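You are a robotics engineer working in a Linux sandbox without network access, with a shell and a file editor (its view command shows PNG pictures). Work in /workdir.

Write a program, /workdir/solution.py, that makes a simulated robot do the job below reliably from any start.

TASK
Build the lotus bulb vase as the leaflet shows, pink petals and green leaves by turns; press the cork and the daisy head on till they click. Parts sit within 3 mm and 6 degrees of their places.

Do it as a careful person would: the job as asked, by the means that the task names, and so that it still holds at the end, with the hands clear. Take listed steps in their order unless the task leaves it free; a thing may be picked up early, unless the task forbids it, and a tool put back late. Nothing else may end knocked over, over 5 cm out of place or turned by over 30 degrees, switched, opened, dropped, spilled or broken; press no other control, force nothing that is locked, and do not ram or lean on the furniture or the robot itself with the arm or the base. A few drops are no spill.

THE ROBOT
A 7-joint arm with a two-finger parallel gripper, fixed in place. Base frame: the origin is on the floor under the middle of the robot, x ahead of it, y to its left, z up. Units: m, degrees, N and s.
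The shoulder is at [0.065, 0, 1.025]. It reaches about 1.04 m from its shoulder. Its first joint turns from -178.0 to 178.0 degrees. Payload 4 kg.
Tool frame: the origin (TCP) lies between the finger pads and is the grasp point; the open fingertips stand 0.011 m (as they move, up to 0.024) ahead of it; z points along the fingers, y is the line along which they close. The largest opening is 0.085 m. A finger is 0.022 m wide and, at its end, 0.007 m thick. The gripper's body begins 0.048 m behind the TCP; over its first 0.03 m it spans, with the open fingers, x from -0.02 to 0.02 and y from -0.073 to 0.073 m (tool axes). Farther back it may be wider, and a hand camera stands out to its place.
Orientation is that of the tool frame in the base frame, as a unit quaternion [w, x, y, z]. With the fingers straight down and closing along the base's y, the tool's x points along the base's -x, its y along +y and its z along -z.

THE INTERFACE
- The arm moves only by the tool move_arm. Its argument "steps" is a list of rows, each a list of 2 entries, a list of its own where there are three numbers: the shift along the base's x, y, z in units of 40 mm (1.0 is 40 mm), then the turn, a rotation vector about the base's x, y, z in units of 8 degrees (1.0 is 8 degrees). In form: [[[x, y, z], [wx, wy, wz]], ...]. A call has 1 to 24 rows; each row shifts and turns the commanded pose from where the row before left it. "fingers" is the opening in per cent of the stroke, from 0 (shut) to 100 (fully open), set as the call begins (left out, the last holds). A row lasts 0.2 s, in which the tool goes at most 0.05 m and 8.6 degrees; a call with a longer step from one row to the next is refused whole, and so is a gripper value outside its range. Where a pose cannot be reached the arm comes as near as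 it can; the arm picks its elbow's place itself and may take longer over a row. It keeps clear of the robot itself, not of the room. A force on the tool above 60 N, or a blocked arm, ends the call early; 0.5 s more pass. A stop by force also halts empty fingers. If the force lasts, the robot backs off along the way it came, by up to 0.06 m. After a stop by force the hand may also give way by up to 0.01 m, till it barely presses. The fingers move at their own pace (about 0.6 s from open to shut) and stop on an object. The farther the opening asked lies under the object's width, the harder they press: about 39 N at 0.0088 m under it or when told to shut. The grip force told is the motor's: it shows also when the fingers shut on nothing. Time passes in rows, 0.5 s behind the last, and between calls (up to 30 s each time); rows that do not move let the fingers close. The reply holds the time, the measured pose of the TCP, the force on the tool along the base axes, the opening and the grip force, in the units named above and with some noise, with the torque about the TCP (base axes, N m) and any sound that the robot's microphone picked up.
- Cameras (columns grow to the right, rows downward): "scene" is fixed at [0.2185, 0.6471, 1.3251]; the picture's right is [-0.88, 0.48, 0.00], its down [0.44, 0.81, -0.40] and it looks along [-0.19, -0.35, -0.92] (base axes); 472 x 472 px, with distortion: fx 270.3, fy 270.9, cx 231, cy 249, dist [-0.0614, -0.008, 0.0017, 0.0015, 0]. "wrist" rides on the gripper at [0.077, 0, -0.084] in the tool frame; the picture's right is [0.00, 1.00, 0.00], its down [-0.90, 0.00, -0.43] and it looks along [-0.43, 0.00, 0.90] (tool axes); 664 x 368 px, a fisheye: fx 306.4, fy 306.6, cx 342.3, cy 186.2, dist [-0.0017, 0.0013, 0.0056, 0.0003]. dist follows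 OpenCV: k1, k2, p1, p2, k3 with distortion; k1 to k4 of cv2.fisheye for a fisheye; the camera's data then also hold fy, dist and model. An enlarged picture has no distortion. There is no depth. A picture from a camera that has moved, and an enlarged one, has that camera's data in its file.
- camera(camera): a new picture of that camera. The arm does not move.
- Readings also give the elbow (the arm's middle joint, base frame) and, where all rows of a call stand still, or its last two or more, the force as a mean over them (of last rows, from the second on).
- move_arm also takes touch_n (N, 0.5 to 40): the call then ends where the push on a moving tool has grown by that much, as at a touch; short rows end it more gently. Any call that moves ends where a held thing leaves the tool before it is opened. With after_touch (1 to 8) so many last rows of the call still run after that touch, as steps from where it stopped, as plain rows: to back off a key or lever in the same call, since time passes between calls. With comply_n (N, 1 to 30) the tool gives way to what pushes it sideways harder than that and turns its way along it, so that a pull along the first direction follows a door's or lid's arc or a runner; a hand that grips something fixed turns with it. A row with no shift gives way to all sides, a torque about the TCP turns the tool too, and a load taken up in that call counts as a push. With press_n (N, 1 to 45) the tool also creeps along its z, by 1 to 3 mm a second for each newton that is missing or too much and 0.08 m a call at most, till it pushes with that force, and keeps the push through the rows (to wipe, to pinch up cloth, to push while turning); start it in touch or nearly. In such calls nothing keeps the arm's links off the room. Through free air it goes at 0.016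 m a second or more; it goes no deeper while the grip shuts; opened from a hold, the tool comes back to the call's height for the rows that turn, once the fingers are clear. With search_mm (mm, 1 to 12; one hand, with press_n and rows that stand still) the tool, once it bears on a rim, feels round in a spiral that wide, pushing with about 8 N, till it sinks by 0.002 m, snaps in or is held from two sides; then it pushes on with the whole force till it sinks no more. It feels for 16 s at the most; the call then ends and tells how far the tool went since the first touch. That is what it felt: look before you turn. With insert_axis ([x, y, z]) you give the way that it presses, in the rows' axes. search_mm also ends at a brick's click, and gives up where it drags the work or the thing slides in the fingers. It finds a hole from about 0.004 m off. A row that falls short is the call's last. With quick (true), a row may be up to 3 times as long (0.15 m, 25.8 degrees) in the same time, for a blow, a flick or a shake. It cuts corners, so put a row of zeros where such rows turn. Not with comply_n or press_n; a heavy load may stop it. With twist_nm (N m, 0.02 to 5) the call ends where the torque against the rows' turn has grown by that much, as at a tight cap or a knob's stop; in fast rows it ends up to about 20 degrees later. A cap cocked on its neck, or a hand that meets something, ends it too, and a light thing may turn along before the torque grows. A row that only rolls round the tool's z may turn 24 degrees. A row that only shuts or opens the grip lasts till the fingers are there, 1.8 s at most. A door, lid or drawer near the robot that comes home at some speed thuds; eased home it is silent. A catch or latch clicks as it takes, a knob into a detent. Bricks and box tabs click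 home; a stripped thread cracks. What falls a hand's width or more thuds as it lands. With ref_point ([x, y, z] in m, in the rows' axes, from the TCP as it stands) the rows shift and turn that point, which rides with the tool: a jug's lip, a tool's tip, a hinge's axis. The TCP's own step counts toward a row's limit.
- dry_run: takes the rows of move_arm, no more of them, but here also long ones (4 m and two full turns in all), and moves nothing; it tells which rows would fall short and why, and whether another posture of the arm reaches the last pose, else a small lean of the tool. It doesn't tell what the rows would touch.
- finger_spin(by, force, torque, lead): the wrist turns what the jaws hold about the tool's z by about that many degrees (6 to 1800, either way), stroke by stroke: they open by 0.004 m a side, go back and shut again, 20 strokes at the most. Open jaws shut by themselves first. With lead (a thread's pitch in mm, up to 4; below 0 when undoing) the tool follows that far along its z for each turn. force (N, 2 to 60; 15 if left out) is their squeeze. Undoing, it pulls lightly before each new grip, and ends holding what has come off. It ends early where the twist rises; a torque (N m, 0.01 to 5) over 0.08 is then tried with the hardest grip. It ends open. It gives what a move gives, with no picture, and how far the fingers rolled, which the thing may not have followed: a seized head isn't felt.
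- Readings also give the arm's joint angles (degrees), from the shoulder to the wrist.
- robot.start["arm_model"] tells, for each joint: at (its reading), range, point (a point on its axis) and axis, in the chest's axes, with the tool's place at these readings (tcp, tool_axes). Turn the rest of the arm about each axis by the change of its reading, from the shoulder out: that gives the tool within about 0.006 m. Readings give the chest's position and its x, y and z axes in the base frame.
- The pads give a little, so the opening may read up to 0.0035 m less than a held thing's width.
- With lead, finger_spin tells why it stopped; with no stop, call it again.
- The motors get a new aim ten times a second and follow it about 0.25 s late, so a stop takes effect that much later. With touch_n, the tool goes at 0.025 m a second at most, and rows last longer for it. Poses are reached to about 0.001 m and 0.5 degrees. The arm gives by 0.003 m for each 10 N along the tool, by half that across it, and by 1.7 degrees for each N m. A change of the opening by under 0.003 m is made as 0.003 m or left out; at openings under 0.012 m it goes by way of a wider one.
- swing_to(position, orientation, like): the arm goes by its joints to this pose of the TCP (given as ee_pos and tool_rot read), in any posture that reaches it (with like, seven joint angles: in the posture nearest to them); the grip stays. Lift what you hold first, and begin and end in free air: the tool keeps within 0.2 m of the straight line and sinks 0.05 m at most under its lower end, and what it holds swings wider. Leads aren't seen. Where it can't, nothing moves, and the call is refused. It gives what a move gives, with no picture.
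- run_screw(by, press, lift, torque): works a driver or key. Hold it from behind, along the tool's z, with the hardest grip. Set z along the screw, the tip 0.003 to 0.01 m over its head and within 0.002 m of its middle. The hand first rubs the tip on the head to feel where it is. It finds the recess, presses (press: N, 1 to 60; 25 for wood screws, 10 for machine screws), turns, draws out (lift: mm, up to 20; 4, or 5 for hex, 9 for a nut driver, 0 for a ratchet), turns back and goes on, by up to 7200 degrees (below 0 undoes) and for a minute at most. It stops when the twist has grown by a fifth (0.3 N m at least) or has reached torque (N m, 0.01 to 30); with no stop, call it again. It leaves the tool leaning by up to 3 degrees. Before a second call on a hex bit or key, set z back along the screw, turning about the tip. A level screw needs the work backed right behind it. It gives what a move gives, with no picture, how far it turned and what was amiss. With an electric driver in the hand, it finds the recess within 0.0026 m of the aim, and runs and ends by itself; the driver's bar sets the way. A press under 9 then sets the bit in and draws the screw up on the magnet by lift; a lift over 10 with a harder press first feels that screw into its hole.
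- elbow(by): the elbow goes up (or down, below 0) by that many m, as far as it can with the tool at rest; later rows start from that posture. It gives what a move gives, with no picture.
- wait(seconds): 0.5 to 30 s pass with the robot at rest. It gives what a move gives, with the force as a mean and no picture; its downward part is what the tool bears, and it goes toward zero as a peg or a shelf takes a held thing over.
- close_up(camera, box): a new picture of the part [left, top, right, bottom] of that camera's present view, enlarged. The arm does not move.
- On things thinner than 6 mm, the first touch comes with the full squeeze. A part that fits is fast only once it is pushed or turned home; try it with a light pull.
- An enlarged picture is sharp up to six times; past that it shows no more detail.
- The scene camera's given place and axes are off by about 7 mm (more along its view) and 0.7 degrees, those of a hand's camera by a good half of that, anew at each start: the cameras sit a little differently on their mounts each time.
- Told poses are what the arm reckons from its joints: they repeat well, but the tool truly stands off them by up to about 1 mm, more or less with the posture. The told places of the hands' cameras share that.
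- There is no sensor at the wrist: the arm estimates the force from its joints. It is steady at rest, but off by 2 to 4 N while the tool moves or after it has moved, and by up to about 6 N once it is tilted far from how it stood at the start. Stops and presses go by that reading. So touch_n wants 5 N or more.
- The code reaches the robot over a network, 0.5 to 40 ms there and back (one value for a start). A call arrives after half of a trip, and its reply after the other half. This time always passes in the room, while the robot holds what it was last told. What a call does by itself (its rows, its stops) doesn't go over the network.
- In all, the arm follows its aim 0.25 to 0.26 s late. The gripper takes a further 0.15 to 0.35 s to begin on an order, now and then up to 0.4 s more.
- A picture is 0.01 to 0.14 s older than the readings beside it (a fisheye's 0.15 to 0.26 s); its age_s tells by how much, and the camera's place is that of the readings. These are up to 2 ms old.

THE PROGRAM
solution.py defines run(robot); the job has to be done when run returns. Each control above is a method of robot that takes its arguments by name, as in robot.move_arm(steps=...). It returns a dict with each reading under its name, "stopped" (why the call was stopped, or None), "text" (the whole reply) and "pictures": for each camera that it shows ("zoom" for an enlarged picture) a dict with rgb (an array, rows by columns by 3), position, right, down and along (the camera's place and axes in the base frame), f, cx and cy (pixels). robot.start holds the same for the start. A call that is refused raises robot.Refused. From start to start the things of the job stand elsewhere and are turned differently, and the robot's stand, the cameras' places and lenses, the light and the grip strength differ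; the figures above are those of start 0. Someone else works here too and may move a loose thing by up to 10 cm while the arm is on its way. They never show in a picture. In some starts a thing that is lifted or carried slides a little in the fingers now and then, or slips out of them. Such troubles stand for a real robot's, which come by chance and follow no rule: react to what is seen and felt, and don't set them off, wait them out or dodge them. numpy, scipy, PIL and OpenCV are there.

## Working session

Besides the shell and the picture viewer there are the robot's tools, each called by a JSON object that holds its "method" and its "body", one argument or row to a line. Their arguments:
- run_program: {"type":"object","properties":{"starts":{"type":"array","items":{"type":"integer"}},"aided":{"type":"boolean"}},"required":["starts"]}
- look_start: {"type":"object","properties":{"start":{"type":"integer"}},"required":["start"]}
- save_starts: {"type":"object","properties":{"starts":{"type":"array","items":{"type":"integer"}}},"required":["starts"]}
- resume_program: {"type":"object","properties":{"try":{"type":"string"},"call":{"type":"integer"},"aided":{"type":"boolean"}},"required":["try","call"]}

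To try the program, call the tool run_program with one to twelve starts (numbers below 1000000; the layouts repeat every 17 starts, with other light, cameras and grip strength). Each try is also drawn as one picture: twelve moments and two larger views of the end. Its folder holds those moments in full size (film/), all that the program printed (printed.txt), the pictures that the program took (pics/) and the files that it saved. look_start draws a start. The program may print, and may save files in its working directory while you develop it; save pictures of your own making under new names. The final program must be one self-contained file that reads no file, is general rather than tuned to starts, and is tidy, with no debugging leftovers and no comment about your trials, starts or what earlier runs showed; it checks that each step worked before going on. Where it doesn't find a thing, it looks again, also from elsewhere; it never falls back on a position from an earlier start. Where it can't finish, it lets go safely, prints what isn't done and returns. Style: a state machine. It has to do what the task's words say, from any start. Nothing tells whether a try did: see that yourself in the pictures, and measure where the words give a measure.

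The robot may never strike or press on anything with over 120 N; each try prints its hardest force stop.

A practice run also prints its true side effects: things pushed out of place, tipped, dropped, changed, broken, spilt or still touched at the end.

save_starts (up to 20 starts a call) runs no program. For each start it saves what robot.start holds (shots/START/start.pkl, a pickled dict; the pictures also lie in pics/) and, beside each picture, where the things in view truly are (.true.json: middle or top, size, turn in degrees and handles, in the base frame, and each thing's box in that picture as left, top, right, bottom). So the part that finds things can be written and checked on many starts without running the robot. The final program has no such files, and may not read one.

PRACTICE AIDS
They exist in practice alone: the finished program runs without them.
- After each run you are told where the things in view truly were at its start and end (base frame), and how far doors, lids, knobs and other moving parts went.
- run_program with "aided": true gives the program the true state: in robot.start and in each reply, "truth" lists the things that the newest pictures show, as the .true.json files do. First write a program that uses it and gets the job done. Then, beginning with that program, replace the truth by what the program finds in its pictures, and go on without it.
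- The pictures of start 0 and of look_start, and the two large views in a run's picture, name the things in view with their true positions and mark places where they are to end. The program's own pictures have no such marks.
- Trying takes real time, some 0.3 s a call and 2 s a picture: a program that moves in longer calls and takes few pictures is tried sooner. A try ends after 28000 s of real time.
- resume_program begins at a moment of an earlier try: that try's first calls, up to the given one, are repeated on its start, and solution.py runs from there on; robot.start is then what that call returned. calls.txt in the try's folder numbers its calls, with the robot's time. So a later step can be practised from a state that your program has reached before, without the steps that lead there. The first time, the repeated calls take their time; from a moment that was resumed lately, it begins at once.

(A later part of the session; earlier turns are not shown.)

```bash
cd /workdir && cat src/50_scene.py src/55_finder.py
```

```text
# ------------------------------------------------------------------------------------- scene

class Thing:
    """Something on the table; while its place is unknown `pose` is None, and `last` is where it may be."""

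    def __init__(self, name, shape, pose=None):
        self.name, self.shape, self.pose, self.last = name, shape, pose, None

    def forget(self):
        if self.pose is not None:
            self.pose, self.last = None, self.pose

    def balls(self):
        return place_balls(self.pose, self.shape.balls)

    def solids(self):
        return [planes @ inverse(self.pose) for planes in self.shape.solids]


def depth_in(planes, points):
    """How far points are outside a convex solid; below zero they are inside it."""
    return (points @ planes[:, :3].T + planes[:, 3]).max(-1)


class Scene:
    """The table and everything known to be on it."""
    NEAR = 0.02

    def __init__(self, table):
        self.table, self.ground = table, Thing("table", Shape(), frame())
        self.disc, self.leaflet = Thing("disc", DISC), Thing("leaflet", Leaflet())
        self.boards = [Thing("petal board", PETAL_BOARD), Thing("trimmings board", TRIMMINGS_BOARD)]
        self.parts = [Thing(name, shape) for name, shape in
                      [("large ring", LARGE_RING), ("bulb", BULB), ("small ring", SMALL_RING), ("cork", CORK)] +
                      4 * [("petal", PETAL)] + 4 * [("leaf", LEAF)] + [("stem", STEM), ("daisy", DAISY)]]

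    def known(self, skip=()):
        return [thing for thing in [self.disc, self.leaflet] + self.boards + self.parts
                if thing.pose is not None and thing not in skip]

    def floor(self, points):
        """The height of the table, board, holder or disc under each point."""
        height = np.full(points.shape[:-1], self.table)
        for thing in self.known([self.leaflet]):
            for planes in thing.solids():
                over = depth_in(planes[:-1], points) < 0
                height = np.where(over, np.maximum(height, -planes[-1, 3]), height)
        return height

    def sunk(self, shape, pose):
        """How far the shape reaches into what is under it."""
        balls = place_balls(pose, shape.balls)
        return (self.floor(balls[:, :3]) + balls[:, 3] - balls[:, 2]).max()

    def dropped(self, shape, pose):
        """The pose moved up or down until the shape rests on what is under it."""
        return shifted(pose, UP * self.sunk(shape, pose))

    def laid(self, shape, pose):
        """The pose turned and lowered into the nearest way of resting on a level floor."""
        middle = frame(origin=shape.middle(pose))
        ups = np.array([resting(0, tilt, twist + angle)[2] for tilt, twist, sunk in shape.rests if not sunk for angle in shape.turns])
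        up = pose[:3, :3] @ ups[(ups @ pose[2, :3]).argmax()]
        return self.dropped(shape, middle @ frame(swing(up, UP)) @ inverse(middle) @ pose)

    def settled(self, shape, pose):
        """The pose made to rest exactly on what is under it, if it nearly does so."""
        laid = self.laid(shape, pose)
        return laid if gap(laid, pose)[1] < 4 and length(shape.middle(laid) - shape.middle(pose)) < 2.5 * MM else pose

    def room_for(self, part, pose):
        """The gap between a part at this pose and the nearest other part."""
        balls = place_balls(pose, part.shape.balls)
        others = np.concatenate([thing.balls() for thing in self.known([part])])
        return np.min(length(balls[:, None, :3] - others[:, :3]) - balls[:, 3:] - others[:, 3], initial=self.NEAR)

    def showing(self, shape, pose):
        """The shape without the part of it that stands in a slot."""
        sunk = round(self.sunk(shape, pose) / MM)
        return shape.above(sunk if sunk > 3 and tilt_of(pose) < 35 else 0)

    def free_mouths(self, base):
        """The slots of a thing that no part stands in or lies on."""
        taken = np.concatenate([thing.balls() for thing in self.known()] + [np.zeros((0, 4))])[:, :3]
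        return [mouth for mouth in base.shape.mouths if (length(taken - place(base.pose, origin(mouth))) > 6 * MM).all()]

    def screen(self, *skip):
        """A test for which points the other things hide from an eye."""
        balls = np.concatenate([thing.balls() for thing in self.known(skip)] + [np.zeros((0, 4))])
        balls[:, 3] = np.maximum(balls[:, 3] + 0.5 * MM, 3 * MM)
        solids = [planes for thing in self.known(skip + (self.leaflet,)) for planes in thing.solids()]

        def hidden(points, eye):
            sight, middles = unit(points - eye), balls[:, :3] - eye
            ahead = sight @ middles.T
            crossed = (middles ** 2).sum(1) - ahead ** 2 < balls[:, 3] ** 2
            behind = (crossed & (ahead > 0) & (ahead < length(points - eye)[:, None] + balls[:, 3] - 2 * MM)).any(1)
            for planes, back in product(solids, (0, 5 * MM, 12 * MM)):
                behind |= depth_in(planes, points - back * sight) < -0.5 * MM
            return behind
        return hidden

    def claims(self, path, part):
        """Whether a line of sight ends on the leaflet, on the bulb or on another part of the same kind."""
        for thing in self.known([part]):
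            if thing is self.leaflet and depth_in(thing.solids()[0], path).min() < -Leaflet.MARGIN:
                return True
            if thing.shape in (BULB, part.shape):
                balls = thing.balls()
                if (length(path[:, None] - balls[:, :3]) - np.maximum(balls[:, 3], 4 * MM)).min() < 0:
                    return True
        return False

    def gaps(self, hands, opening, skip=(), load=np.zeros((0, 4))):
        """For each hand pose, the gap from the hand and its load to the table and to each thing."""
        body = np.r_[beads(hand_dots(opening), 0), load]
        points = body[:, :3] @ hands[:, :3, :3].transpose(0, 2, 1) + origin(hands)[:, None]
        radii = np.broadcast_to(body[:, 3], points.shape[:2])
        columns = [(points[..., 2] - radii).min(1) - self.table]
        for thing in self.known(skip):
            nearest = np.full(len(hands), self.NEAR)
            for planes in thing.solids():
                low = points[..., 2] - radii < self.NEAR - planes[-1, 3]
                np.minimum.at(nearest, np.nonzero(low)[0], depth_in(planes, points[low]) - radii[low])
            if len(thing.shape.balls):
                nearest = np.minimum(nearest, self.ball_gaps(thing.balls(), hands, opening, load))
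            columns.append(nearest)
        return np.stack(columns, 1)

    def ball_gaps(self, balls, hands, opening, load):
        middle = balls[:, :3].mean(0)
        balls = np.r_[[[*middle, (length(balls[:, :3] - middle) + balls[:, 3]).max()]], balls]
        local = np.concatenate([(balls[:, :3] - origin(hands)[:, None]) @ hands[:, :3, :3],
                                np.broadcast_to(balls[:, 3:], (len(hands), len(balls), 1))], 2)

        def gaps(some):
            nearest = box_gaps(some, opening).min(-1)
            if len(load):
                nearest = np.minimum(nearest, (length(some[..., None, :3] - load[:, :3]) - load[:, 3]).min(-1) - some[..., 3])
            return nearest

        nearest = np.full(len(hands), self.NEAR)
        close = np.nonzero(gaps(local[:, 0]) < self.NEAR)[0]
        for start in range(0, len(close), 100):
            nearest[close[start:start + 100]] = gaps(local[close[start:start + 100], 1:]).min(1)
        return nearest


# ------------------------------------------------------------------------------------ finding

Sighting = namedtuple("Sighting", "merit pose")


def likeness(rgb, white, colour):
    """From 0 to 1, how well each pixel lies in a colour's ranges."""
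    red, green, blue = np.moveaxis(np.log((rgb + 6) / (white + 6)), -1, 0)
    margins = [np.minimum(value - low, high - value) / softness
               for value, (low, high), softness in zip((red - green, green - blue, green), colour, (0.04, 0.06, 0.2))]
    return np.clip(0.5 + np.min(margins, 0), 0, 1).astype(np.float32)


class Map:
    """Pictures laid out on a level plane, seen from above; rows run along the base's y."""

    def __init__(self, shots, middle, half, step):
        self.step = step
        offsets = np.arange(-half, half, step)
        self.points = middle + np.stack([*np.meshgrid(offsets, offsets), np.zeros((len(offsets),) * 2)], -1)
        weights, total = 1e-6, 0.0
        for shot in shots:
            pixels = shot.project(self.points)
            weight = shot.sample(pixels, shot.unhidden()) * (0.3 / length(self.points - shot.eye)) ** 6
            weights, total = weights + weight, total + weight[..., None] * shot.sample(pixels)
        self.seen = (weights > 2e-6).astype(np.float32)
        self.rgb = (total / weights[..., None]).astype(np.float32)

    def stencil(self, half):
        offsets = np.arange(-int(half / self.step), int(half / self.step) + 1) * self.step
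        return np.stack([*np.meshgrid(offsets, offsets), np.zeros((len(offsets),) * 2)], -1)

    @staticmethod
    def mean(image, weights):
        return cv2.filter2D(image, -1, (weights / np.abs(weights).sum()).astype(np.float32), borderType=cv2.BORDER_CONSTANT)

    def best_stamp(self, image, patches, yaws, allowed=1.0):
        """Where a set of rectangles (x0, x1, y0, y1, sign) matches an image best."""
        signed, best = (2 * image - 1) * self.seen, Sighting(-np.inf, None)
        stencil = self.stencil(np.abs(patches)[:, :4].max() * 1.45)
        for yaw in yaws:
            x, y, _ = np.moveaxis(stencil @ turn(UP, yaw), -1, 0)
            inside = [(x > x0) & (x < x1) & (y > y0) & (y < y1) for x0, x1, y0, y1, _ in patches]
            merit = allowed * self.mean(signed, sum(patch[4] * mask / mask.sum() for patch, mask in zip(patches, inside)))
            if merit.max() > best.merit:
                best = Sighting(merit.max(), yawed(yaw, self.points.reshape(-1, 3)[merit.argmax()]))
        return best


def spot_disc(shot, middle, half, heights):
    """The place that looks most like eight dark slots on an even face."""
    best = Sighting(0.0, None)
    for height in heights:
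        above = Map([shot], np.r_[middle[:2], height], half, 2 * MM)
        dark, stencil = darkness(above.rgb), above.stencil(Disc.RADIUS)
        off = np.abs(length(stencil) - Disc.SLOT_RADIUS)
        ring, face = np.exp(-0.5 * (off / (1.5 * MM)) ** 2), (off > 6 * MM) & (off < 20 * MM)
        wave = [above.mean(dark, ring * part(np.radians(8 * azimuth(stencil)))) for part in (np.cos, np.sin)]
        rough = np.sqrt(np.maximum(above.mean(dark ** 2, face) - above.mean(dark, face) ** 2, 0))
        merit = np.hypot(*wave) / (rough + 0.1) * (above.mean(above.seen, face) > 0.9)
        at = np.unravel_index(merit.argmax(), merit.shape)
        if merit[at] > best.merit:
            best = Sighting(merit[at], yawed(np.degrees(np.arctan2(wave[1][at], wave[0][at])) / 8, above.points[at]))
    return best


def spot_boards(shots, scene, white):
    above = Map(shots, origin(scene.disc.pose) + (Board.THICKNESS * MM - Disc.THICKNESS) * UP, 0.6, 4 * MM)
    wood, allowed = likeness(above.rgb, white, PALE_WOOD), 1.0
    patches = [(-0.12, 0.12, -0.12, 0.12, 4), (-0.15, -0.13, -0.12, 0.12, -1), (0.13, 0.15, -0.12, 0.12, -1),
               (-0.12, 0.12, -0.15, -0.13, -1), (-0.12, 0.12, 0.13, 0.15, -1)]
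    found = []
    for _ in scene.boards:
        rough = above.best_stamp(wood, patches, range(0, 90, 3), allowed).pose
        allowed = allowed * (length(above.points - origin(rough)) > 0.22)
        guesses = [shifted(rough @ yawed(yaw), -Board.THICKNESS * MM * UP) for yaw in range(0, 360, 90)]
        found.append([max((fit(board.shape, guess, shots, (8, 8, 0.1, 0.01, 0.01, 3), reaches=(12, 8, 4, 2, 1))[::-1]
                           for guess in guesses), key=first) for board in scene.boards])
    straight, crossed = (found[0][0], found[1][1]), (found[1][0], found[0][1])
    return [Sighting(*result) for result in max(straight, crossed, key=lambda pair: pair[0][0] + pair[1][0])]


def spot_leaflet(shots, scene, white, shoulder):
    """The leaflet stands behind the disc and faces the robot."""
    middle = origin(scene.disc.pose) - Disc.THICKNESS * UP
    above = Map(shots, middle, 0.6, 4 * MM)
    away, half = azimuth(middle - shoulder), Leaflet.WIDTH / 2
    patches = [(-half, half, 0, 0.03, 3), (-half, half, -0.02, 0, -3),
               (-half - 0.03, -half, -0.01, 0.015, -1), (half, half + 0.03, -0.01, 0.015, -1)]
    rough = above.best_stamp(likeness(above.rgb, white, WHITE), patches, away - 90 + np.arange(-45, 46, 2.5),
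                             (above.points - middle) @ heading(away) > 0)
    pose, support = fit(scene.leaflet.shape, rough.pose, shots, (10, 10, 0.1, 0.01, 0.01, 2), reaches=(12, 8, 4, 2, 1))
    return Sighting(rough.merit, pose)


class Sketch:
    """A shot reduced to what the search for parts needs: colours, and the directions of its edges."""
    PIXELS_PER_METRE = 2000

    def __init__(self, shot, scene, white, middle=None):
        self.shot, self.scene = shot, scene
        self.scale = shot.scale(shot.at_height(shot.size / 2, scene.table + 0.025) if middle is None else middle)
        self.shrink = min(1.0, self.PIXELS_PER_METRE / self.scale)
        self.rgb = cv2.resize(shot.image, None, fx=self.shrink, fy=self.shrink, interpolation=cv2.INTER_AREA)
        dx, dy = (cv2.Sobel(np.log(self.rgb + 25), -1, *order) / 8 for order in ((1, 0), (0, 1)))
        tensor = np.stack([(dx * dx - dy * dy).sum(2), (2 * dx * dy).sum(2), (dx * dx + dy * dy).sum(2)], -1)
        self.grain = cv2.GaussianBlur(tensor[..., :2] / (tensor[..., 2:] + 0.002), (0, 0), 1.3)
        self.colour = lru_cache(None)(lambda colour: likeness(self.rgb, white, colour))

    def read(self, image, pixels):
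        return self.shot.sample((pixels + 0.5) * self.shrink - 0.5, image)

    def seeds(self, shape):
        """Pixels round which the shape's first colour gathers, as a ring or as a patch."""
        inner, outer, share = shape.patch
        distance = length(np.moveaxis(np.mgrid[-75:76, -75:76], 0, -1)) / (self.shrink * self.scale * MM)
        colour = self.colour(shape.marks[0][0])
        gathered = Map.mean(colour, (distance >= inner) * (distance < outer) * (1 - 0.5 * (distance / outer) ** 2))
        if inner:
            gathered -= Map.mean(colour, distance < 0.5 * inner)
        spacing = int(2 * max(outer, 12) * MM * self.shrink * self.scale)
        peaks = np.argwhere((gathered == ndimage.maximum_filter(gathered, spacing)) & (gathered > share))
        peaks = peaks[np.argsort(-gathered[tuple(peaks.T)])][:10]
        return (peaks[:, ::-1] + 0.5) / self.shrink - 0.5

    def merits(self, shape, pose, floor, shifts=np.zeros((1, 2)), screen=None):
        """How well the shape's outline and colours match the picture, for each shift of it in pixels."""
        shot = self.shot
        eye = place(inverse(pose), shot.eye)
        points, tangents, _ = shape.outline(eye)
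        points, tangents = place(pose, points), tangents @ pose[:3, :3].T
        some = np.nonzero(points[:, 2] > floor - MM)[0][::1 + len(points) // 80 * (len(shifts) > 1)]
        pixels = shot.project(points[some])
        shown = shot.sample(pixels, shot.unhidden())
        if screen is not None:
            shown = shown * ~screen(points[some], shot.eye)
        tx, ty = unit(shot.project(points[some] + 1e-4 * tangents[some]) - pixels).T
        expected = np.stack([ty * ty - tx * tx, -2 * tx * ty], 1) * shown[:, None]
        edges = np.einsum("spk,pk->s", self.read(self.grain, pixels + shifts[:, None]), expected)
        colours = np.mean([self.read(self.colour(colour), shot.project(place(pose, marks)) + shifts[:, None]).mean(1)
                           for colour, marks in shape.marks_from(eye)], 0)
        return edges / max(shown.sum(), (0.85 if screen is None else 0.25) * len(shown), 1) + 0.3 * colours

    def posed(self, shape, rotation, pixel, floor, sunk):
        """The shape resting at this level, with the middle of its first marks behind a pixel."""
        balls = place_balls(frame(rotation), shape.balls)
        middle = rotation @ shape.marks[0][1].mean(0)
        height = floor - sunk * MM - (balls[:, 2] - balls[:, 3]).min() + middle[2]
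        return frame(rotation, self.shot.at_height(pixel, height) - middle)

    def scan(self, shape, rest, pixel, yaws, reach):
        """The best merit, yaw and pixel for one way of resting."""
        tilt, twist, sunk = rest
        floor = self.scene.table + (Board.HOLDER if sunk else Board.THICKNESS) * MM
        spread = np.arange(-reach, reach + 0.1, 1.2) * MM * self.scale
        shifts, results = np.stack(np.meshgrid(spread, spread), -1).reshape(-1, 2), []
        for yaw in yaws:
            pose = self.posed(shape, resting(yaw, tilt, twist), pixel, floor, sunk)
            merits = self.merits(shape.above(sunk), pose, floor, shifts)
            results.append((merits.max(), yaw, pixel + shifts[merits.argmax()], rest))
        return max(results, key=first)

    def recognise(self, shape, pixel, screen):
        """The resting pose near a seed that explains the picture best."""
        square = azimuth(self.scene.boards[0].pose[:3, 0]) + np.array([0, 180])
        scans = [self.scan(shape, rest, pixel, square if rest[2] else np.arange(0, 360, 12) if rest[0] % 180 else shape.spins, 12)
                 for rest in shape.rests]
        sightings = [Sighting(0.0, None)]
        for merit, yaw, at, rest in scans:
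            if merit < max(max(scans, key=first)[0] - 0.2, 0.3):
                continue
            _, yaw, at, (tilt, twist, sunk) = self.scan(shape, rest, at, [yaw] if rest[2] else yaw + np.arange(-9, 10, 3), 3.6)
            rotation = resting(yaw, tilt, twist)
            balls = place_balls(self.posed(shape, rotation, at, self.scene.table, 0), shape.balls)
            low = balls[balls[:, 2] - balls[:, 3] < self.scene.table + 4 * MM, :3]
            for floor in np.unique(self.scene.floor(low[:, None] + core(8, 0)).round(4)):
                if sunk and floor < self.scene.table + 16 * MM:
                    continue
                guess, lean = self.posed(shape, rotation, at, floor, sunk), 2.0 if sunk else 0.7
                about = level(guess) if sunk else frame(origin=place(guess, shape.marks[0][1].mean(0)))
                pose, _ = fit(shape.above(sunk), guess, [self.shot], (3, 3, 0.4, lean, lean, 8), about, screen, (3, 2, 1, 0.5))
                sightings.append(Sighting(self.merits(shape.above(sunk), pose, floor)[0], pose))
        return max(sightings, key=first)

    def sightings(self, part, near=None, within=0.03):
        """Things in the picture that look like this part and are not some other known thing."""
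        shot, scene = self.shot, self.scene
        screen, found = scene.screen(part), []
        for pixel in self.seeds(part.shape):
            ray = shot.ray(pixel)
            path = shot.eye + ray * np.linspace(0, (scene.table - shot.eye[2]) / min(ray[2], -0.2), 200)[:, None]
            if (near is None or length(path - near).min() < within) and not scene.claims(path, part):
                found.append(self.recognise(part.shape, pixel, screen))
        return [sighting for sighting in found if sighting.pose is not None]


def stick_poses(sketches, part, middle):
    """Poses along the long axis of the space in which all pictures show a stick's colour."""
    scene, colour = sketches[0].scene, part.shape.marks[0][0]
    points = np.r_[middle[:2], scene.table] + 2.5 * MM * np.moveaxis(np.mgrid[-32:32, -32:32, :48], 0, -1)
    filled = np.mean([sketch.read(sketch.colour(colour), sketch.shot.project(points)) for sketch in sketches], 0) > 0.75
    filled &= points[..., 2] > scene.floor(points) - 2 * MM
    for other in scene.known([part]):
        if other.shape in (part.shape, BULB):
            balls = other.balls()
            filled[filled] = (length(points[filled][:, None] - balls[:, :3]) - balls[:, 3]).min(1) > 6 * MM
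    lumps = ndimage.label(filled, np.ones((3, 3, 3)))[0]
    if filled.sum() < 20:
        return []
    lump = points[lumps == np.bincount(lumps[filled]).argmax()]
    way, poses = np.linalg.eigh(np.cov(lump.T, bias=True))[1][:, -1], []
    for axis, roll, slide in product((way, -way), (0, 45, 90, 135), (0, -7 * MM, 7 * MM)):
        rotation = resting(azimuth(axis), between(axis, UP), roll)
        poses.append(frame(rotation, lump.mean(0) + slide * axis - rotation @ part.shape.marks[0][1].mean(0)))
    return poses
```

```bash
cd /workdir && cat src/60_planner.py src/65_lookout.py
```

```text
# ----------------------------------------------------------------------------------- planner

class Berth(namedtuple("Berth", "base local entry spare seat")):
    """A place for a part: on which thing and where on it, how far the part slides in, how far short it may be
    let go, and which of its seats in the vase this is (None for a stopover on the way there)."""

    @property
    def pose(self):
        return self.base.pose @ self.local

    @property
    def way_out(self):
        return axis_of(self.pose) if self.entry else UP


Plan = namedtuple("Plan", "grip opening hand berth release")


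class Planner:
    """Chooses grips, viewpoints and paths that the arm reaches and that keep clear of everything."""
    BACK_OFF, HEADROOM, LET_GO = 0.045, 0.16, 6 * MM
    TURNS = [hand_turn(yaw, tipped(towards, lean)) for yaw in range(0, 360, 30)
             for towards, lean in [(0, 0), *product(range(0, 360, 45), (12, 24, 36))]]

    def __init__(self, arm, camera, scene):
        self.arm, self.camera, self.scene = arm, camera, scene
        self.failed = []

    def effort(self, hands, openings, skip=(), margin=8 * MM, least=0.6 * MM):
        """How awkward each hand pose is; infinite where it is out of reach or touches something."""
        ease = self.arm.ease(hands)
        corners = hand_dots(openings[0])[::3]
        usable = (ease > 0) & ((hands[:, 2, :3] @ corners.T).min(1) + hands[:, 2, 3] > self.scene.table)
        cost = np.full(len(hands), np.inf)
        if usable.any():
            gaps = np.min([self.scene.gaps(hands[usable], opening, skip) for opening in openings], 0)
            cost[usable] = (np.clip(1 - ease[usable] / 20, 0, 1) ** 2 + (np.clip(1 - gaps / margin, 0, 1) ** 2).sum(1) +
                            np.where(gaps.min(1) < least, np.inf, 0))
        for hand in self.failed:
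            cost += (length(origin(hands) - origin(hand)) < 0.05) & ((hands[:, :3, :3] * hand[:3, :3]).sum((1, 2)) > 2.95)
        return cost

    def holds(self, part, grips, pose, room):
        """For each grip of a part at this pose, opened by `room`: the least effort, and the hand's pose that has it."""
        turned = np.array([pose @ yawed(angle) for angle in part.shape.turns if angle % 15 == 0])
        hands = turned @ np.array([grip.hand for grip in grips])[:, None]
        costs = np.abs(self.arm.posture(hands)[4] - self.arm.joints[6]) / 1000 + (np.maximum(lean_of(hands) - 35, 0) / 25) ** 2
        costs[self.arm.ease(hands @ frame(origin=-self.BACK_OFF * UP)) < 0] = np.inf
        for width in {grip.width for grip in grips}:
            some = np.isfinite(costs) & [[grip.width == width] for grip in grips]
            costs[some] += self.effort(hands[some], (width + room, width), (part,))
        return costs.min(1), hands[np.arange(len(grips)), costs.argmin(1)]

    def plan(self, part, seats, stopovers, hold=None):
        """How to take a part to one of its seats, or to one of the `stopovers()` from which it can be taken there.

        `hold` is the grip in which it already is, if any.
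        """
        grips = part.shape.grips + (hold,) * (hold is not None)
        own = np.array([np.inf if grip is hold else grip.cost for grip in grips])
        take, hands, room = np.where(np.isinf(own), 0, np.inf), [None] * len(grips), 0.0
        for room in (14 * MM, 8 * MM, 4 * MM) * (hold is None):
            take, hands = self.holds(part, grips, part.pose, room)
            take += own
            if np.isfinite(take.min()):
                break

        def place_in(berth):
            return self.holds(part, grips, shifted(berth.pose, berth.spare * berth.way_out), self.LET_GO)

        berths, places = list(seats), [place_in(berth) for berth in seats]
        costs = np.array([cost for cost, _ in places]).reshape(-1, len(grips))
        if not seats or (take + costs).min() > (own + costs).min() + 4.5:
            berths += stopovers()
            places += [place_in(berth) for berth in berths[len(seats):]]
            costs = np.array([cost for cost, _ in places])
        onward = np.array([np.inf if seats and berth.seat is None else 0.0 for berth in berths])
        for _ in range(2):
            finish = (costs + onward[:, None]).min(0)
            onward = np.minimum(onward, 1 + (costs + own + finish).min(1))
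        total = take + costs + onward[:, None]
        if not np.isfinite(total.min()):
            raise OutOfGrasp(f"there is no way to move the {part.name}")
        to, by = np.unravel_index(total.argmin(), total.shape)
        room = min(room, 6 * MM) if grips[by].sink.any() else room
        return Plan(grips[by], min(grips[by].width + room, STROKE), hands[by], berths[to], places[to][1][by])

    def resting_places(self, part):
        spot, middle = self.free_spot(part), frame(origin=-part.shape.middle(frame()))
        poses = [frame(resting(yaw, tilt, twist), spot) @ middle for tilt, twist, sunk in part.shape.rests if not sunk
                 for yaw in range(0, 360, 30 if tilt % 180 else 360)]
        return [Berth(self.scene.ground, self.scene.dropped(part.shape, pose), 0, 4 * MM, None) for pose in poses]

    def stick_stands(self, part):
        """The free slots of the petal board, and the rails, across which a stick lies with room for the fingers under it."""
        (holder, rails), depth = self.scene.boards, Board.SLOT_DEPTH * MM
        middle = frame(origin=-part.shape.middle(frame()))
        return ([Berth(holder, along(mouth, -depth), depth, 0, None) for mouth in self.scene.free_mouths(holder)] +
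                [Berth(rails, frame(resting(yaw, 90, 90), BRIDGE) @ middle, 0, 0, None) for yaw in (-15, 0, 15, 165, 180, 195)])

    def free_spot(self, part):
        """The place on a board that has the most level room round it."""
        grid = np.array(list(product(np.arange(-0.1, 0.101, 0.01), np.arange(-0.11, 0.111, 0.01), [Board.THICKNESS * MM])))
        spots = np.concatenate([place(board.pose, grid) for board in self.scene.boards if board.pose is not None])
        room = np.zeros(len(spots))
        for radius in np.arange(0.005, 0.06, 0.005):
            floor = self.scene.floor(spots[:, None] + radius * heading(np.arange(0, 360, 15)))
            room[(np.abs(floor - spots[:, 2:]).max(1) < MM) & (room > radius - 0.006)] = radius
        others = np.concatenate([thing.balls() for thing in self.scene.known([part])])
        apart = (length(spots[:, None, :2] - others[:, :2]) - others[:, 3]).min(1)
        reach = length((spots - self.arm.shoulder)[:, :2])
        return spots[np.argmax(3 * np.minimum(room, apart) + np.minimum(apart, 0.1) - 0.2 * np.abs(reach - 0.52))]

    def drag(self, part):
        """Two poses of the shut hand between which its tip drags a part to where it is easier to take."""
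        scene, shape, balls = self.scene, part.shape, part.balls()
        ball = balls[np.argmax(balls[:, 2] + balls[:, 3] - 0.5 * length(balls[:, :3] - shape.middle(part.pose)))]
        hands = []
        for rotation in self.TURNS:
            dots = hand_dots(0) @ rotation.T
            hands.append(frame(rotation, ball[:3] + ball[3] * UP - dots[dots[:, 2] < dots[:, 2].min() + 0.1 * MM].mean(0)))
        costs = self.effort(np.array(hands), (0,), (part,)) + lean_of(np.array(hands)) / 10
        hands, costs = np.array(hands)[np.argsort(costs)[:24]], np.sort(costs)[:24]
        away = unit((origin(scene.disc.pose) - self.arm.shoulder) * [1, 1, 0])
        brink = min(shape.middle(part.pose) @ away, *[origin(board.pose) @ away - 0.07 for board in scene.boards])
        sunk, room = max(scene.sunk(shape, part.pose), 0), min(scene.room_for(part, part.pose), 2 * MM)
        own, best = [grip.cost for grip in shape.grips], (np.inf,)
        for way, distance in product(heading(np.arange(0, 360, 15)), (0.025, 0.05, 0.08)):
            path = [shifted(part.pose, share * distance * way) for share in np.linspace(0.125, 1, 8)]
            if shape.middle(path[-1]) @ away > brink and all(
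                    scene.sunk(shape, pose) < sunk + MM and scene.room_for(part, pose) > room - MM for pose in path):
                take = min((self.holds(part, shape.grips, scene.laid(shape, path[-1]), 8 * MM)[0] + own).min(), 15)
                ends = [frame(origin=share * distance * way) @ hands for share in (0.5, 1)]
                total = costs + sum(self.effort(end, (0,), (part,)) for end in ends) / 2 + take + 20 * distance
                best = min(best, (total.min(), hands[total.argmin()], ends[1][total.argmin()]), key=first)
        if np.isinf(best[0]):
            raise Setback(f"there is no way to drag the {part.name}")
        return best[1:]

    def viewpoint(self, points, distance, slant, avoid=(), skip=()):
        """A hand pose that shows the points from about `slant` degrees off the vertical, and not from where `avoid` are."""
        point, sight = points.mean(0), self.camera.mount[:3, :3] @ turn([1, 0, 0], 12) @ UP
        hands = np.array([frame(r, point - r @ (origin(self.camera.mount) + distance * sight)) for r in self.TURNS])
        eyes = origin(hands @ self.camera.mount)
        cost = self.effort(hands, (STROKE,), margin=0.02, least=0.012) + ((between(eyes - point, UP) - slant) / 15) ** 2
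        cost += np.abs(self.arm.posture(hands)[4] - self.arm.joints[6]) / 200 + lean_of(hands) / 60
        for eye in avoid:
            cost += 3 * np.clip(1 - between(eyes - point, eye - point) / (1.5 * slant + 10), 0, 1)
        if np.isinf(cost.min()):
            raise Setback("there is no place to look from")
        screen = self.scene.screen(*skip)
        return hands[min(np.argsort(cost)[:60], key=lambda index: cost[index] + 5 * screen(points, eyes[index]).mean())]

    def sweep(self, start, end):
        """Closely spaced hand poses on an arc round the shoulder, with the last joint staying in its range."""
        ends = [origin(pose) - self.arm.shoulder for pose in (start, end)]
        bearings = azimuth(ends[0]) + np.array([0, wrap(azimuth(ends[1]) - azimuth(ends[0]))])
        rolls = [self.arm.posture(pose)[4] for pose in (start, end)]
        rolls = [roll if abs(roll) < 172 else self.arm.joints[6] + wrap(roll - self.arm.joints[6]) for roll in rolls]
        yaws = [bearing + roll + wrap(hand_yaw(pose) - bearing - roll) for pose, bearing, roll in zip((start, end), bearings, rolls)]
        count = int(max(gap(start, end)[0] / 0.011, (abs(yaws[1] - yaws[0]) + between(axis_of(start), axis_of(end))) / 2.2)) + 2
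        table = np.array([[length(e[:2]), e[2], bearing, yaw, *-axis_of(pose)]
                          for e, bearing, yaw, pose in zip(ends, bearings, yaws, (start, end))])
        return np.array([frame(hand_turn(row[3], unit(row[4:])), self.arm.shoulder + row[0] * heading(row[2]) + row[1] * UP)
                         for row in np.linspace(*table, count)])

    def climbs(self, pose, height):
        """Ways from a pose up to a height: straight, drawn towards the shoulder, and with less lean."""
        inward = unit((self.arm.shoulder - origin(pose)) * [1, 1, 0])
        for pull, upright in ((0, 0), (0, 0.8), (0.7, 0), (0.35, 3)):
            rotation = hand_turn(hand_yaw(pose), unit(upright * UP - axis_of(pose)))
            yield self.sweep(pose, frame(rotation, origin(pose) + max(height - pose[2, 3], 0) * (UP + pull * inward)))

    def route(self, start, goal, margin, skip, load):
        """A clear way up, across and down, as a list of legs; a load is kept low and an empty hand high."""
        ends = np.array([start, goal])
        needed = np.minimum(self.scene.gaps(ends, self.arm.opening, skip, load).min(0) - 0.7 * MM, margin)
        lowest = self.scene.table + (0 if len(load) or gap(start, goal)[0] < 0.04 else self.HEADROOM)

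        def clear(leg):
            return (self.arm.ease(leg).min() > min(self.arm.ease(ends).min(), 0) - 3 and
                    (self.scene.gaps(leg, self.arm.opening, skip, load) > needed).all())

        for height in max(origin(ends)[:, 2].min(), lowest) + np.arange(0, 0.3, 0.025):
            for up, down in product(*[filter(clear, self.climbs(pose, height)) for pose in ends]):
                across = self.sweep(up[-1], down[-1])
                if clear(across):
                    return [up, across, down[::-1]]
        return []

    def way_to(self, goal, skip, load):
        """Hand poses through free air, if need be by way of a high, upright one or with less room to spare."""
        arm = self.arm
        bearing = azimuth(origin(arm.aim) + origin(goal) - 2 * arm.shoulder)
        home = frame(hand_turn(bearing), (arm.shoulder + 0.5 * heading(bearing)) * [1, 1, 0] + (self.scene.table + 0.3) * UP)
        for margin, stops in product((12 * MM, 4 * MM), ([arm.aim, goal], [arm.aim, home, goal])):
            routes = [self.route(a, b, margin, skip, load) for a, b in zip(stops, stops[1:])]
            if all(routes):
                return [pose for leg in chain(*routes) for pose in leg[::-3][::-1] if gap(leg[0], pose) > (1e-6, 1e-3)] + [goal]
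        return None

    def travel(self, goal, skip=(), load=np.zeros((0, 4))):
        arm, way = self.arm, self.way_to(goal, skip, load)
        arrived = way is not None and arm.follow(way)
        if arrived:
            arm.raise_elbow()
            if gap(arm.pose, goal)[0] > 3 * MM or gap(arm.pose, goal)[1] > 2:
                arm.follow([goal], step=0.01)
        if not arrived or gap(arm.pose, goal)[0] > 4 * MM or gap(arm.pose, goal)[1] > 3:
            self.failed.append(goal)
            raise Setback(f"the hand did not get where it should ({arm.stopped or 'no way there'})")


# ----------------------------------------------------------------------------------- lookout

class Match(namedtuple("Match", "merit support pose")):
    """A fitted pose, how well colours and edges agree with it roughly, and the share of its outline that is met exactly."""

    @property
    def score(self):
        return self.merit + 0.5 * self.support


class Lookout:
    """Takes the camera about to find things, and keeps the scene up to date."""
    SURE, LIKELY, FAINT = 0.72, 0.55, 0.42  # merits
    FOUND, PRESENT = 0.7, 0.55  # scores, of a part that is searched for and of one that is expected

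    def __init__(self, planner):
        self.planner, self.arm, self.camera, self.scene = planner, planner.arm, planner.camera, planner.scene
        self.white = None

    def perch(self, bearing):
        """A high pose of the hand that overlooks the table."""
        return frame(hand_turn(bearing, tipped(bearing + 180, 30)), self.arm.shoulder + 0.47 * heading(bearing) + 0.095 * UP)

    def overview(self, bearing):
        self.planner.travel(self.perch(bearing))
        self.arm.rest()
        return self.camera.wide()

    def view(self, points, radius, distance, slant, avoid=(), skip=()):
        points = np.reshape(points, (-1, 3))
        self.planner.travel(self.planner.viewpoint(points, distance, slant, avoid, skip))
        self.arm.rest()
        return self.camera.zoom(points.mean(0), radius)

    def find_disc(self):
        """Sweeps the table until the disc shows; returns the overview that has it."""
        heights = self.arm.shoulder[2] - np.arange(0.16, 0.34, 0.015)
        for bearing in (45, 15, 75, -15, 105):
            wide = self.overview(bearing)
            pose = self.disc_in(wide, self.arm.shoulder + 0.58 * heading(bearing), heights, 0.03)
            if pose is not None:
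                self.set_disc(pose)
                self.white = np.median(wide.sample(wide.project(place(pose, circle(35 * MM, 0, 5 * MM)[0]))), 0)
                return wide
        raise Setback("the disc is nowhere to be seen")

    def disc_in(self, wide, around, heights, leeway):
        """The disc's pose, if it shows in an overview just taken, with its top within `leeway` of one of the heights."""
        rough = spot_disc(wide, around, 0.32, heights).pose
        if rough is None:
            return None
        close = self.camera.zoom(origin(rough), 0.11)
        merit, pose = spot_disc(close, origin(rough), 0.13, rough[2, 3] + np.arange(-leeway, leeway + MM, 0.006))
        if merit < 1.3:
            return None
        return fit(DISC, pose, [close], (5, 5, 0.1 + leeway / 4 / MM, 0.01, 0.01, 3), reaches=(5, 3, 1.5, 1))[0]

    def set_disc(self, pose):
        self.scene.disc.pose, self.scene.table = pose, pose[2, 3] - Disc.THICKNESS

    def find_fixtures(self, overviews):
        scene = self.scene
        scene.leaflet.pose = spot_leaflet(overviews, scene, self.white, self.arm.shoulder).pose
        for board, sighting in zip(scene.boards, spot_boards(overviews, scene, self.white)):
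            board.pose = sighting.pose

    def calibrate(self):
        """Looks at the disc from all round, which tells where the camera sits and where the disc is.

        The farthest slot becomes the first, a petal's, since the hand has more room to lean with a petal.
        """
        disc, shots, sightings = self.scene.disc, [], []
        for _ in range(5):
            shot = self.view(origin(disc.pose), 0.09, 0.25, 33, [shot.eye for shot in shots], (disc,))
            merit, rough = spot_disc(shot, origin(disc.pose), 0.11, disc.pose[2, 3] + np.arange(-0.012, 0.013, 0.006))
            if merit < 1.3:
                raise Setback("the disc is not where it was")
            shots.append(shot)
            sightings.append(fit(DISC, DISC.twin(rough, disc.pose), [shot], (5, 5, 6, 3, 3, 3), reaches=(4, 3, 1.5, 0.5, 0.3))[0])
        pose = self.camera.calibrate(shots, sightings)
        self.set_disc(DISC.twin(pose, yawed(azimuth(origin(pose) - self.arm.shoulder))))

    def survey(self):
        scene = self.scene
        overviews = [self.find_disc()]
        bearing = azimuth(origin(scene.disc.pose) - self.arm.shoulder)
        overviews += [self.overview(bearing + aside) for aside in (22, -25)]
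        self.find_fixtures(overviews)
        self.calibrate()
        self.find_fixtures(overviews)
        sticks, trimmings = (board.pose for board in scene.boards)
        shots = [self.view(place(sticks, 0.03 * UP), 0.15, 0.36, 25)]
        shots.append(self.view(place(sticks, 0.03 * UP), 0.15, 0.36, 25, [shots[0].eye]))
        shots += [self.view(place(trimmings, [x, y, 0.01]), 0.15, 0.36, 15)
                  for x, y in ((-0.08, -0.08), (0.08, -0.08), (0.08, 0.14), (-0.08, 0.14))]
        self.enter(shots)

    def enter(self, shots):
        """Gives the parts the best sightings in these pictures as their places, and doubtful ones as leads."""
        scene = self.scene
        sketches = [Sketch(shot, scene, self.white) for shot in shots]
        for large in (True, False):
            missing = {part.shape: part for part in scene.parts if part.pose is None and (part.shape is BULB) == large}
            found = [(merit, shape, pose) for shape, part in missing.items() for sketch in sketches
                     for merit, pose in sketch.sightings(part) if merit > self.FAINT]
            for merit, shape, pose in sorted(found, key=first, reverse=True):
                taken = any(length(shape.middle(pose) - other.shape.middle(other.pose)) < 0.012
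                            for other in scene.parts if other.pose is not None)
                unplaced = [part for part in scene.parts if part.shape is shape and part.pose is None and part.last is None]
                if unplaced and not taken:
                    unplaced[0].pose, unplaced[0].last = (pose, None) if merit > self.SURE else (None, pose)

    def search(self, part, guesses):
        """Looks for a part where it is guessed to be, and then ever farther over the table."""
        around = part.shape.middle(guesses[0]) if guesses else origin(self.scene.disc.pose)
        studied = np.zeros((0, 3))
        for lead in chain([guesses] if guesses else [], self.leads(part, around)):
            middle = part.shape.middle(lead[0])
            if (length(studied - middle) > 0.025).all():
                studied = np.r_[studied, [middle]]
                if self.study(part, lead):
                    if length(part.shape.middle(part.pose) - middle) > 0.02:
                        self.study(part, [part.pose])
                    return
        raise Lost(f"the {part.name} is nowhere to be seen")

    def leads(self, part, around):
        """Sweeps the table outwards from a point, and yields what looks somewhat like the part."""
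        scene = self.scene
        grid = np.r_[around[:2], scene.table + 0.015] + 0.17 * np.array(list(product(range(-4, 5), range(-4, 5), [0])))
        reach = length((grid - self.arm.shoulder)[:, :2])
        spots = grid[(reach > 0.28) & (reach < 0.95) & (length(grid - origin(scene.disc.pose)) < 0.55)]
        visits = sorted(product(spots, (15, 32)), key=lambda visit: length(visit[0] - around) + visit[1] / 100)
        for spot, slant in visits[:40]:
            with suppress(Setback):
                sketch = Sketch(self.view(spot, 0.14, 0.34, slant), scene, self.white)
                yield from ([pose] for merit, pose in sorted(sketch.sightings(part), key=first)[:-3:-1] if merit > self.FAINT)

    def study(self, part, guesses):
        """Looks at a spot from three sides, and fits the part there however it may lie or lean."""
        scene, shape = self.scene, part.shape
        middle, points, shots = shape.middle(guesses[0]), place(guesses[0], shape.balls[:, :3]), []
        for _ in range(3):
            with suppress(Setback):
                shots.append(self.view(points, 0.075, 0.25, 28, [shot.eye for shot in shots], (part,)))
        if len(shots) < 2:
            return False
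        sketches = [Sketch(shot, scene, self.white) for shot in shots]
        guesses = guesses + [pose for sketch in sketches for _, pose in sketch.sightings(part, middle, 0.06)]
        if isinstance(shape, Stick):
            guesses += stick_poses(sketches, part, middle)
        best = self.match(part, shots, guesses, (4, 4, 4, 8, 8, 10), reaches=(5, 4, 3, 2, 1.5, 1, 0.7))
        if best.score > self.FOUND:
            part.pose = scene.settled(shape, best.pose)
        return best.score > self.FOUND

    def confirm(self, part):
        """Measures a loose part anew from close by; False if it is not there."""
        middle = part.shape.middle(part.pose)
        self.arm.rest()
        shot = self.camera.zoom(middle, part.shape.extent() + 0.015)
        best = self.match(part, [shot], [part.pose], (2, 2, 0.4, 1, 1, 3), frame(origin=middle))
        if best.merit < self.SURE or best.support < 0.7:
            others = Sketch(shot, self.scene, self.white, middle).sightings(part, middle)
            best = max([Sighting(best.merit + 0.05, best.pose)] + others, key=first)
        if best.merit > self.LIKELY:
            part.pose = self.scene.settled(part.shape, best.pose)
        return best.merit > self.LIKELY

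    def measure(self, part, guesses, slack):
        """Fits a part from where the hand is."""
        shot = self.camera.zoom(part.shape.middle(guesses[0]), part.shape.extent() + 0.008)
        return self.match(part, [shot], guesses, slack)

    def measure_base(self, base, point):
        """Fits the disc by its free slots, or a board by its edges and then its slots; either may have been nudged."""
        screen, mouths = self.scene.screen(base), self.scene.free_mouths(base)
        shot = self.camera.zoom(point, 0.07 if base is self.scene.disc else 0.11)
        best = Sighting(1.0, base.pose)

        def search(shape, steps, slack, reaches):
            found = Sighting(0.0, best.pose)
            for x, y in sorted(product(steps, repeat=2), key=length):
                pose, support = fit(shape, shifted(best.pose, [x * MM, y * MM, 0]), [shot], slack, screen=screen, reaches=reaches)
                found = Sighting(support, pose) if support > found.merit + 0.05 else found
                if found.merit > 0.8:
                    break
            return found

        if base is not self.scene.disc:
            best = search(base.shape, (-8, 0, 8), (5, 5, 0.1, 0.01, 0.01, 2), (6, 4, 2, 1))
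        if mouths and len(shot.outline(Slots(mouths), best.pose, screen)[0]) >= 15:
            steps = range(-12, 13, 4) if base is self.scene.disc else [0]
            best = search(Slots(mouths), steps, (2, 2, 0.3, 0.1, 0.1, 1), (3, 2, 1, 0.5, 0.3))
        return best

    def measure_held(self, part, held):
        """How a part sits in the fingers: as it was taken unless the pictures show that it slid or turned."""
        arm, start = self.arm, self.arm.aim
        box = self.camera.box(part.shape.middle(arm.pose @ held), part.shape.extent() + 0.008)
        arm.follow([shifted(start, 5 * MM * (start[:3, 1] - axis_of(start)) + 5 * MM * UP)], step=4 * MM)
        echo = self.camera.enlarge(box)
        arm.follow([start], step=4 * MM)
        shot = self.camera.enlarge(box)
        shot.echoes.append(echo.image)
        best = self.match(part, [shot], [arm.pose @ held], (2, 0.4, 0.15, 1, 3, 3), arm.pose)
        if best.merit < self.SURE or best.support < 0.75:
            pivot = frame(origin=(fingertip(arm.opening) - 8 * MM) * UP)
            slides = [pivot @ frame(turn([0, 1, 0], angle), [x * MM, 0, z * MM]) @ inverse(pivot) for angle in (0, -7, 7, -15, 15)
                      for x, z in ((0, 0), (0, 4), (0, -4), (4, 0), (-4, 0), (0, 8))]
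            guesses = [held @ yawed(angle) for angle in part.shape.spins] + [slide @ held for slide in slides]
            slid = self.match(part, [shot], [arm.pose @ guess for guess in guesses], (3, 0.4, 3, 1, 6, 4), arm.pose)
            best = slid if slid.score > best.score + 0.1 else best
        return best

    def match(self, part, shots, guesses, slack, about=None, reaches=(3, 2, 1, 0.5, 0.3)):
        """Fits a part to pictures, trying one guess after another until it shows well."""
        scene = self.scene
        sketches = [Sketch(shot, scene, self.white, part.shape.middle(guesses[0])) for shot in shots]
        screen, best = scene.screen(part), Match(0.0, 0.0, guesses[0])
        for guess in guesses:
            shape = scene.showing(part.shape, guess)
            pose, support = fit(shape, guess, shots, slack, about, screen, reaches)
            merit = np.mean([sketch.merits(shape, pose, scene.table, screen=screen)[0] for sketch in sketches])
            if Match(merit, support, pose).score > best.score + 0.04:
                best = Match(merit, support, pose)
            if best.merit > self.SURE and best.support > 0.8:
                break
        return best
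```

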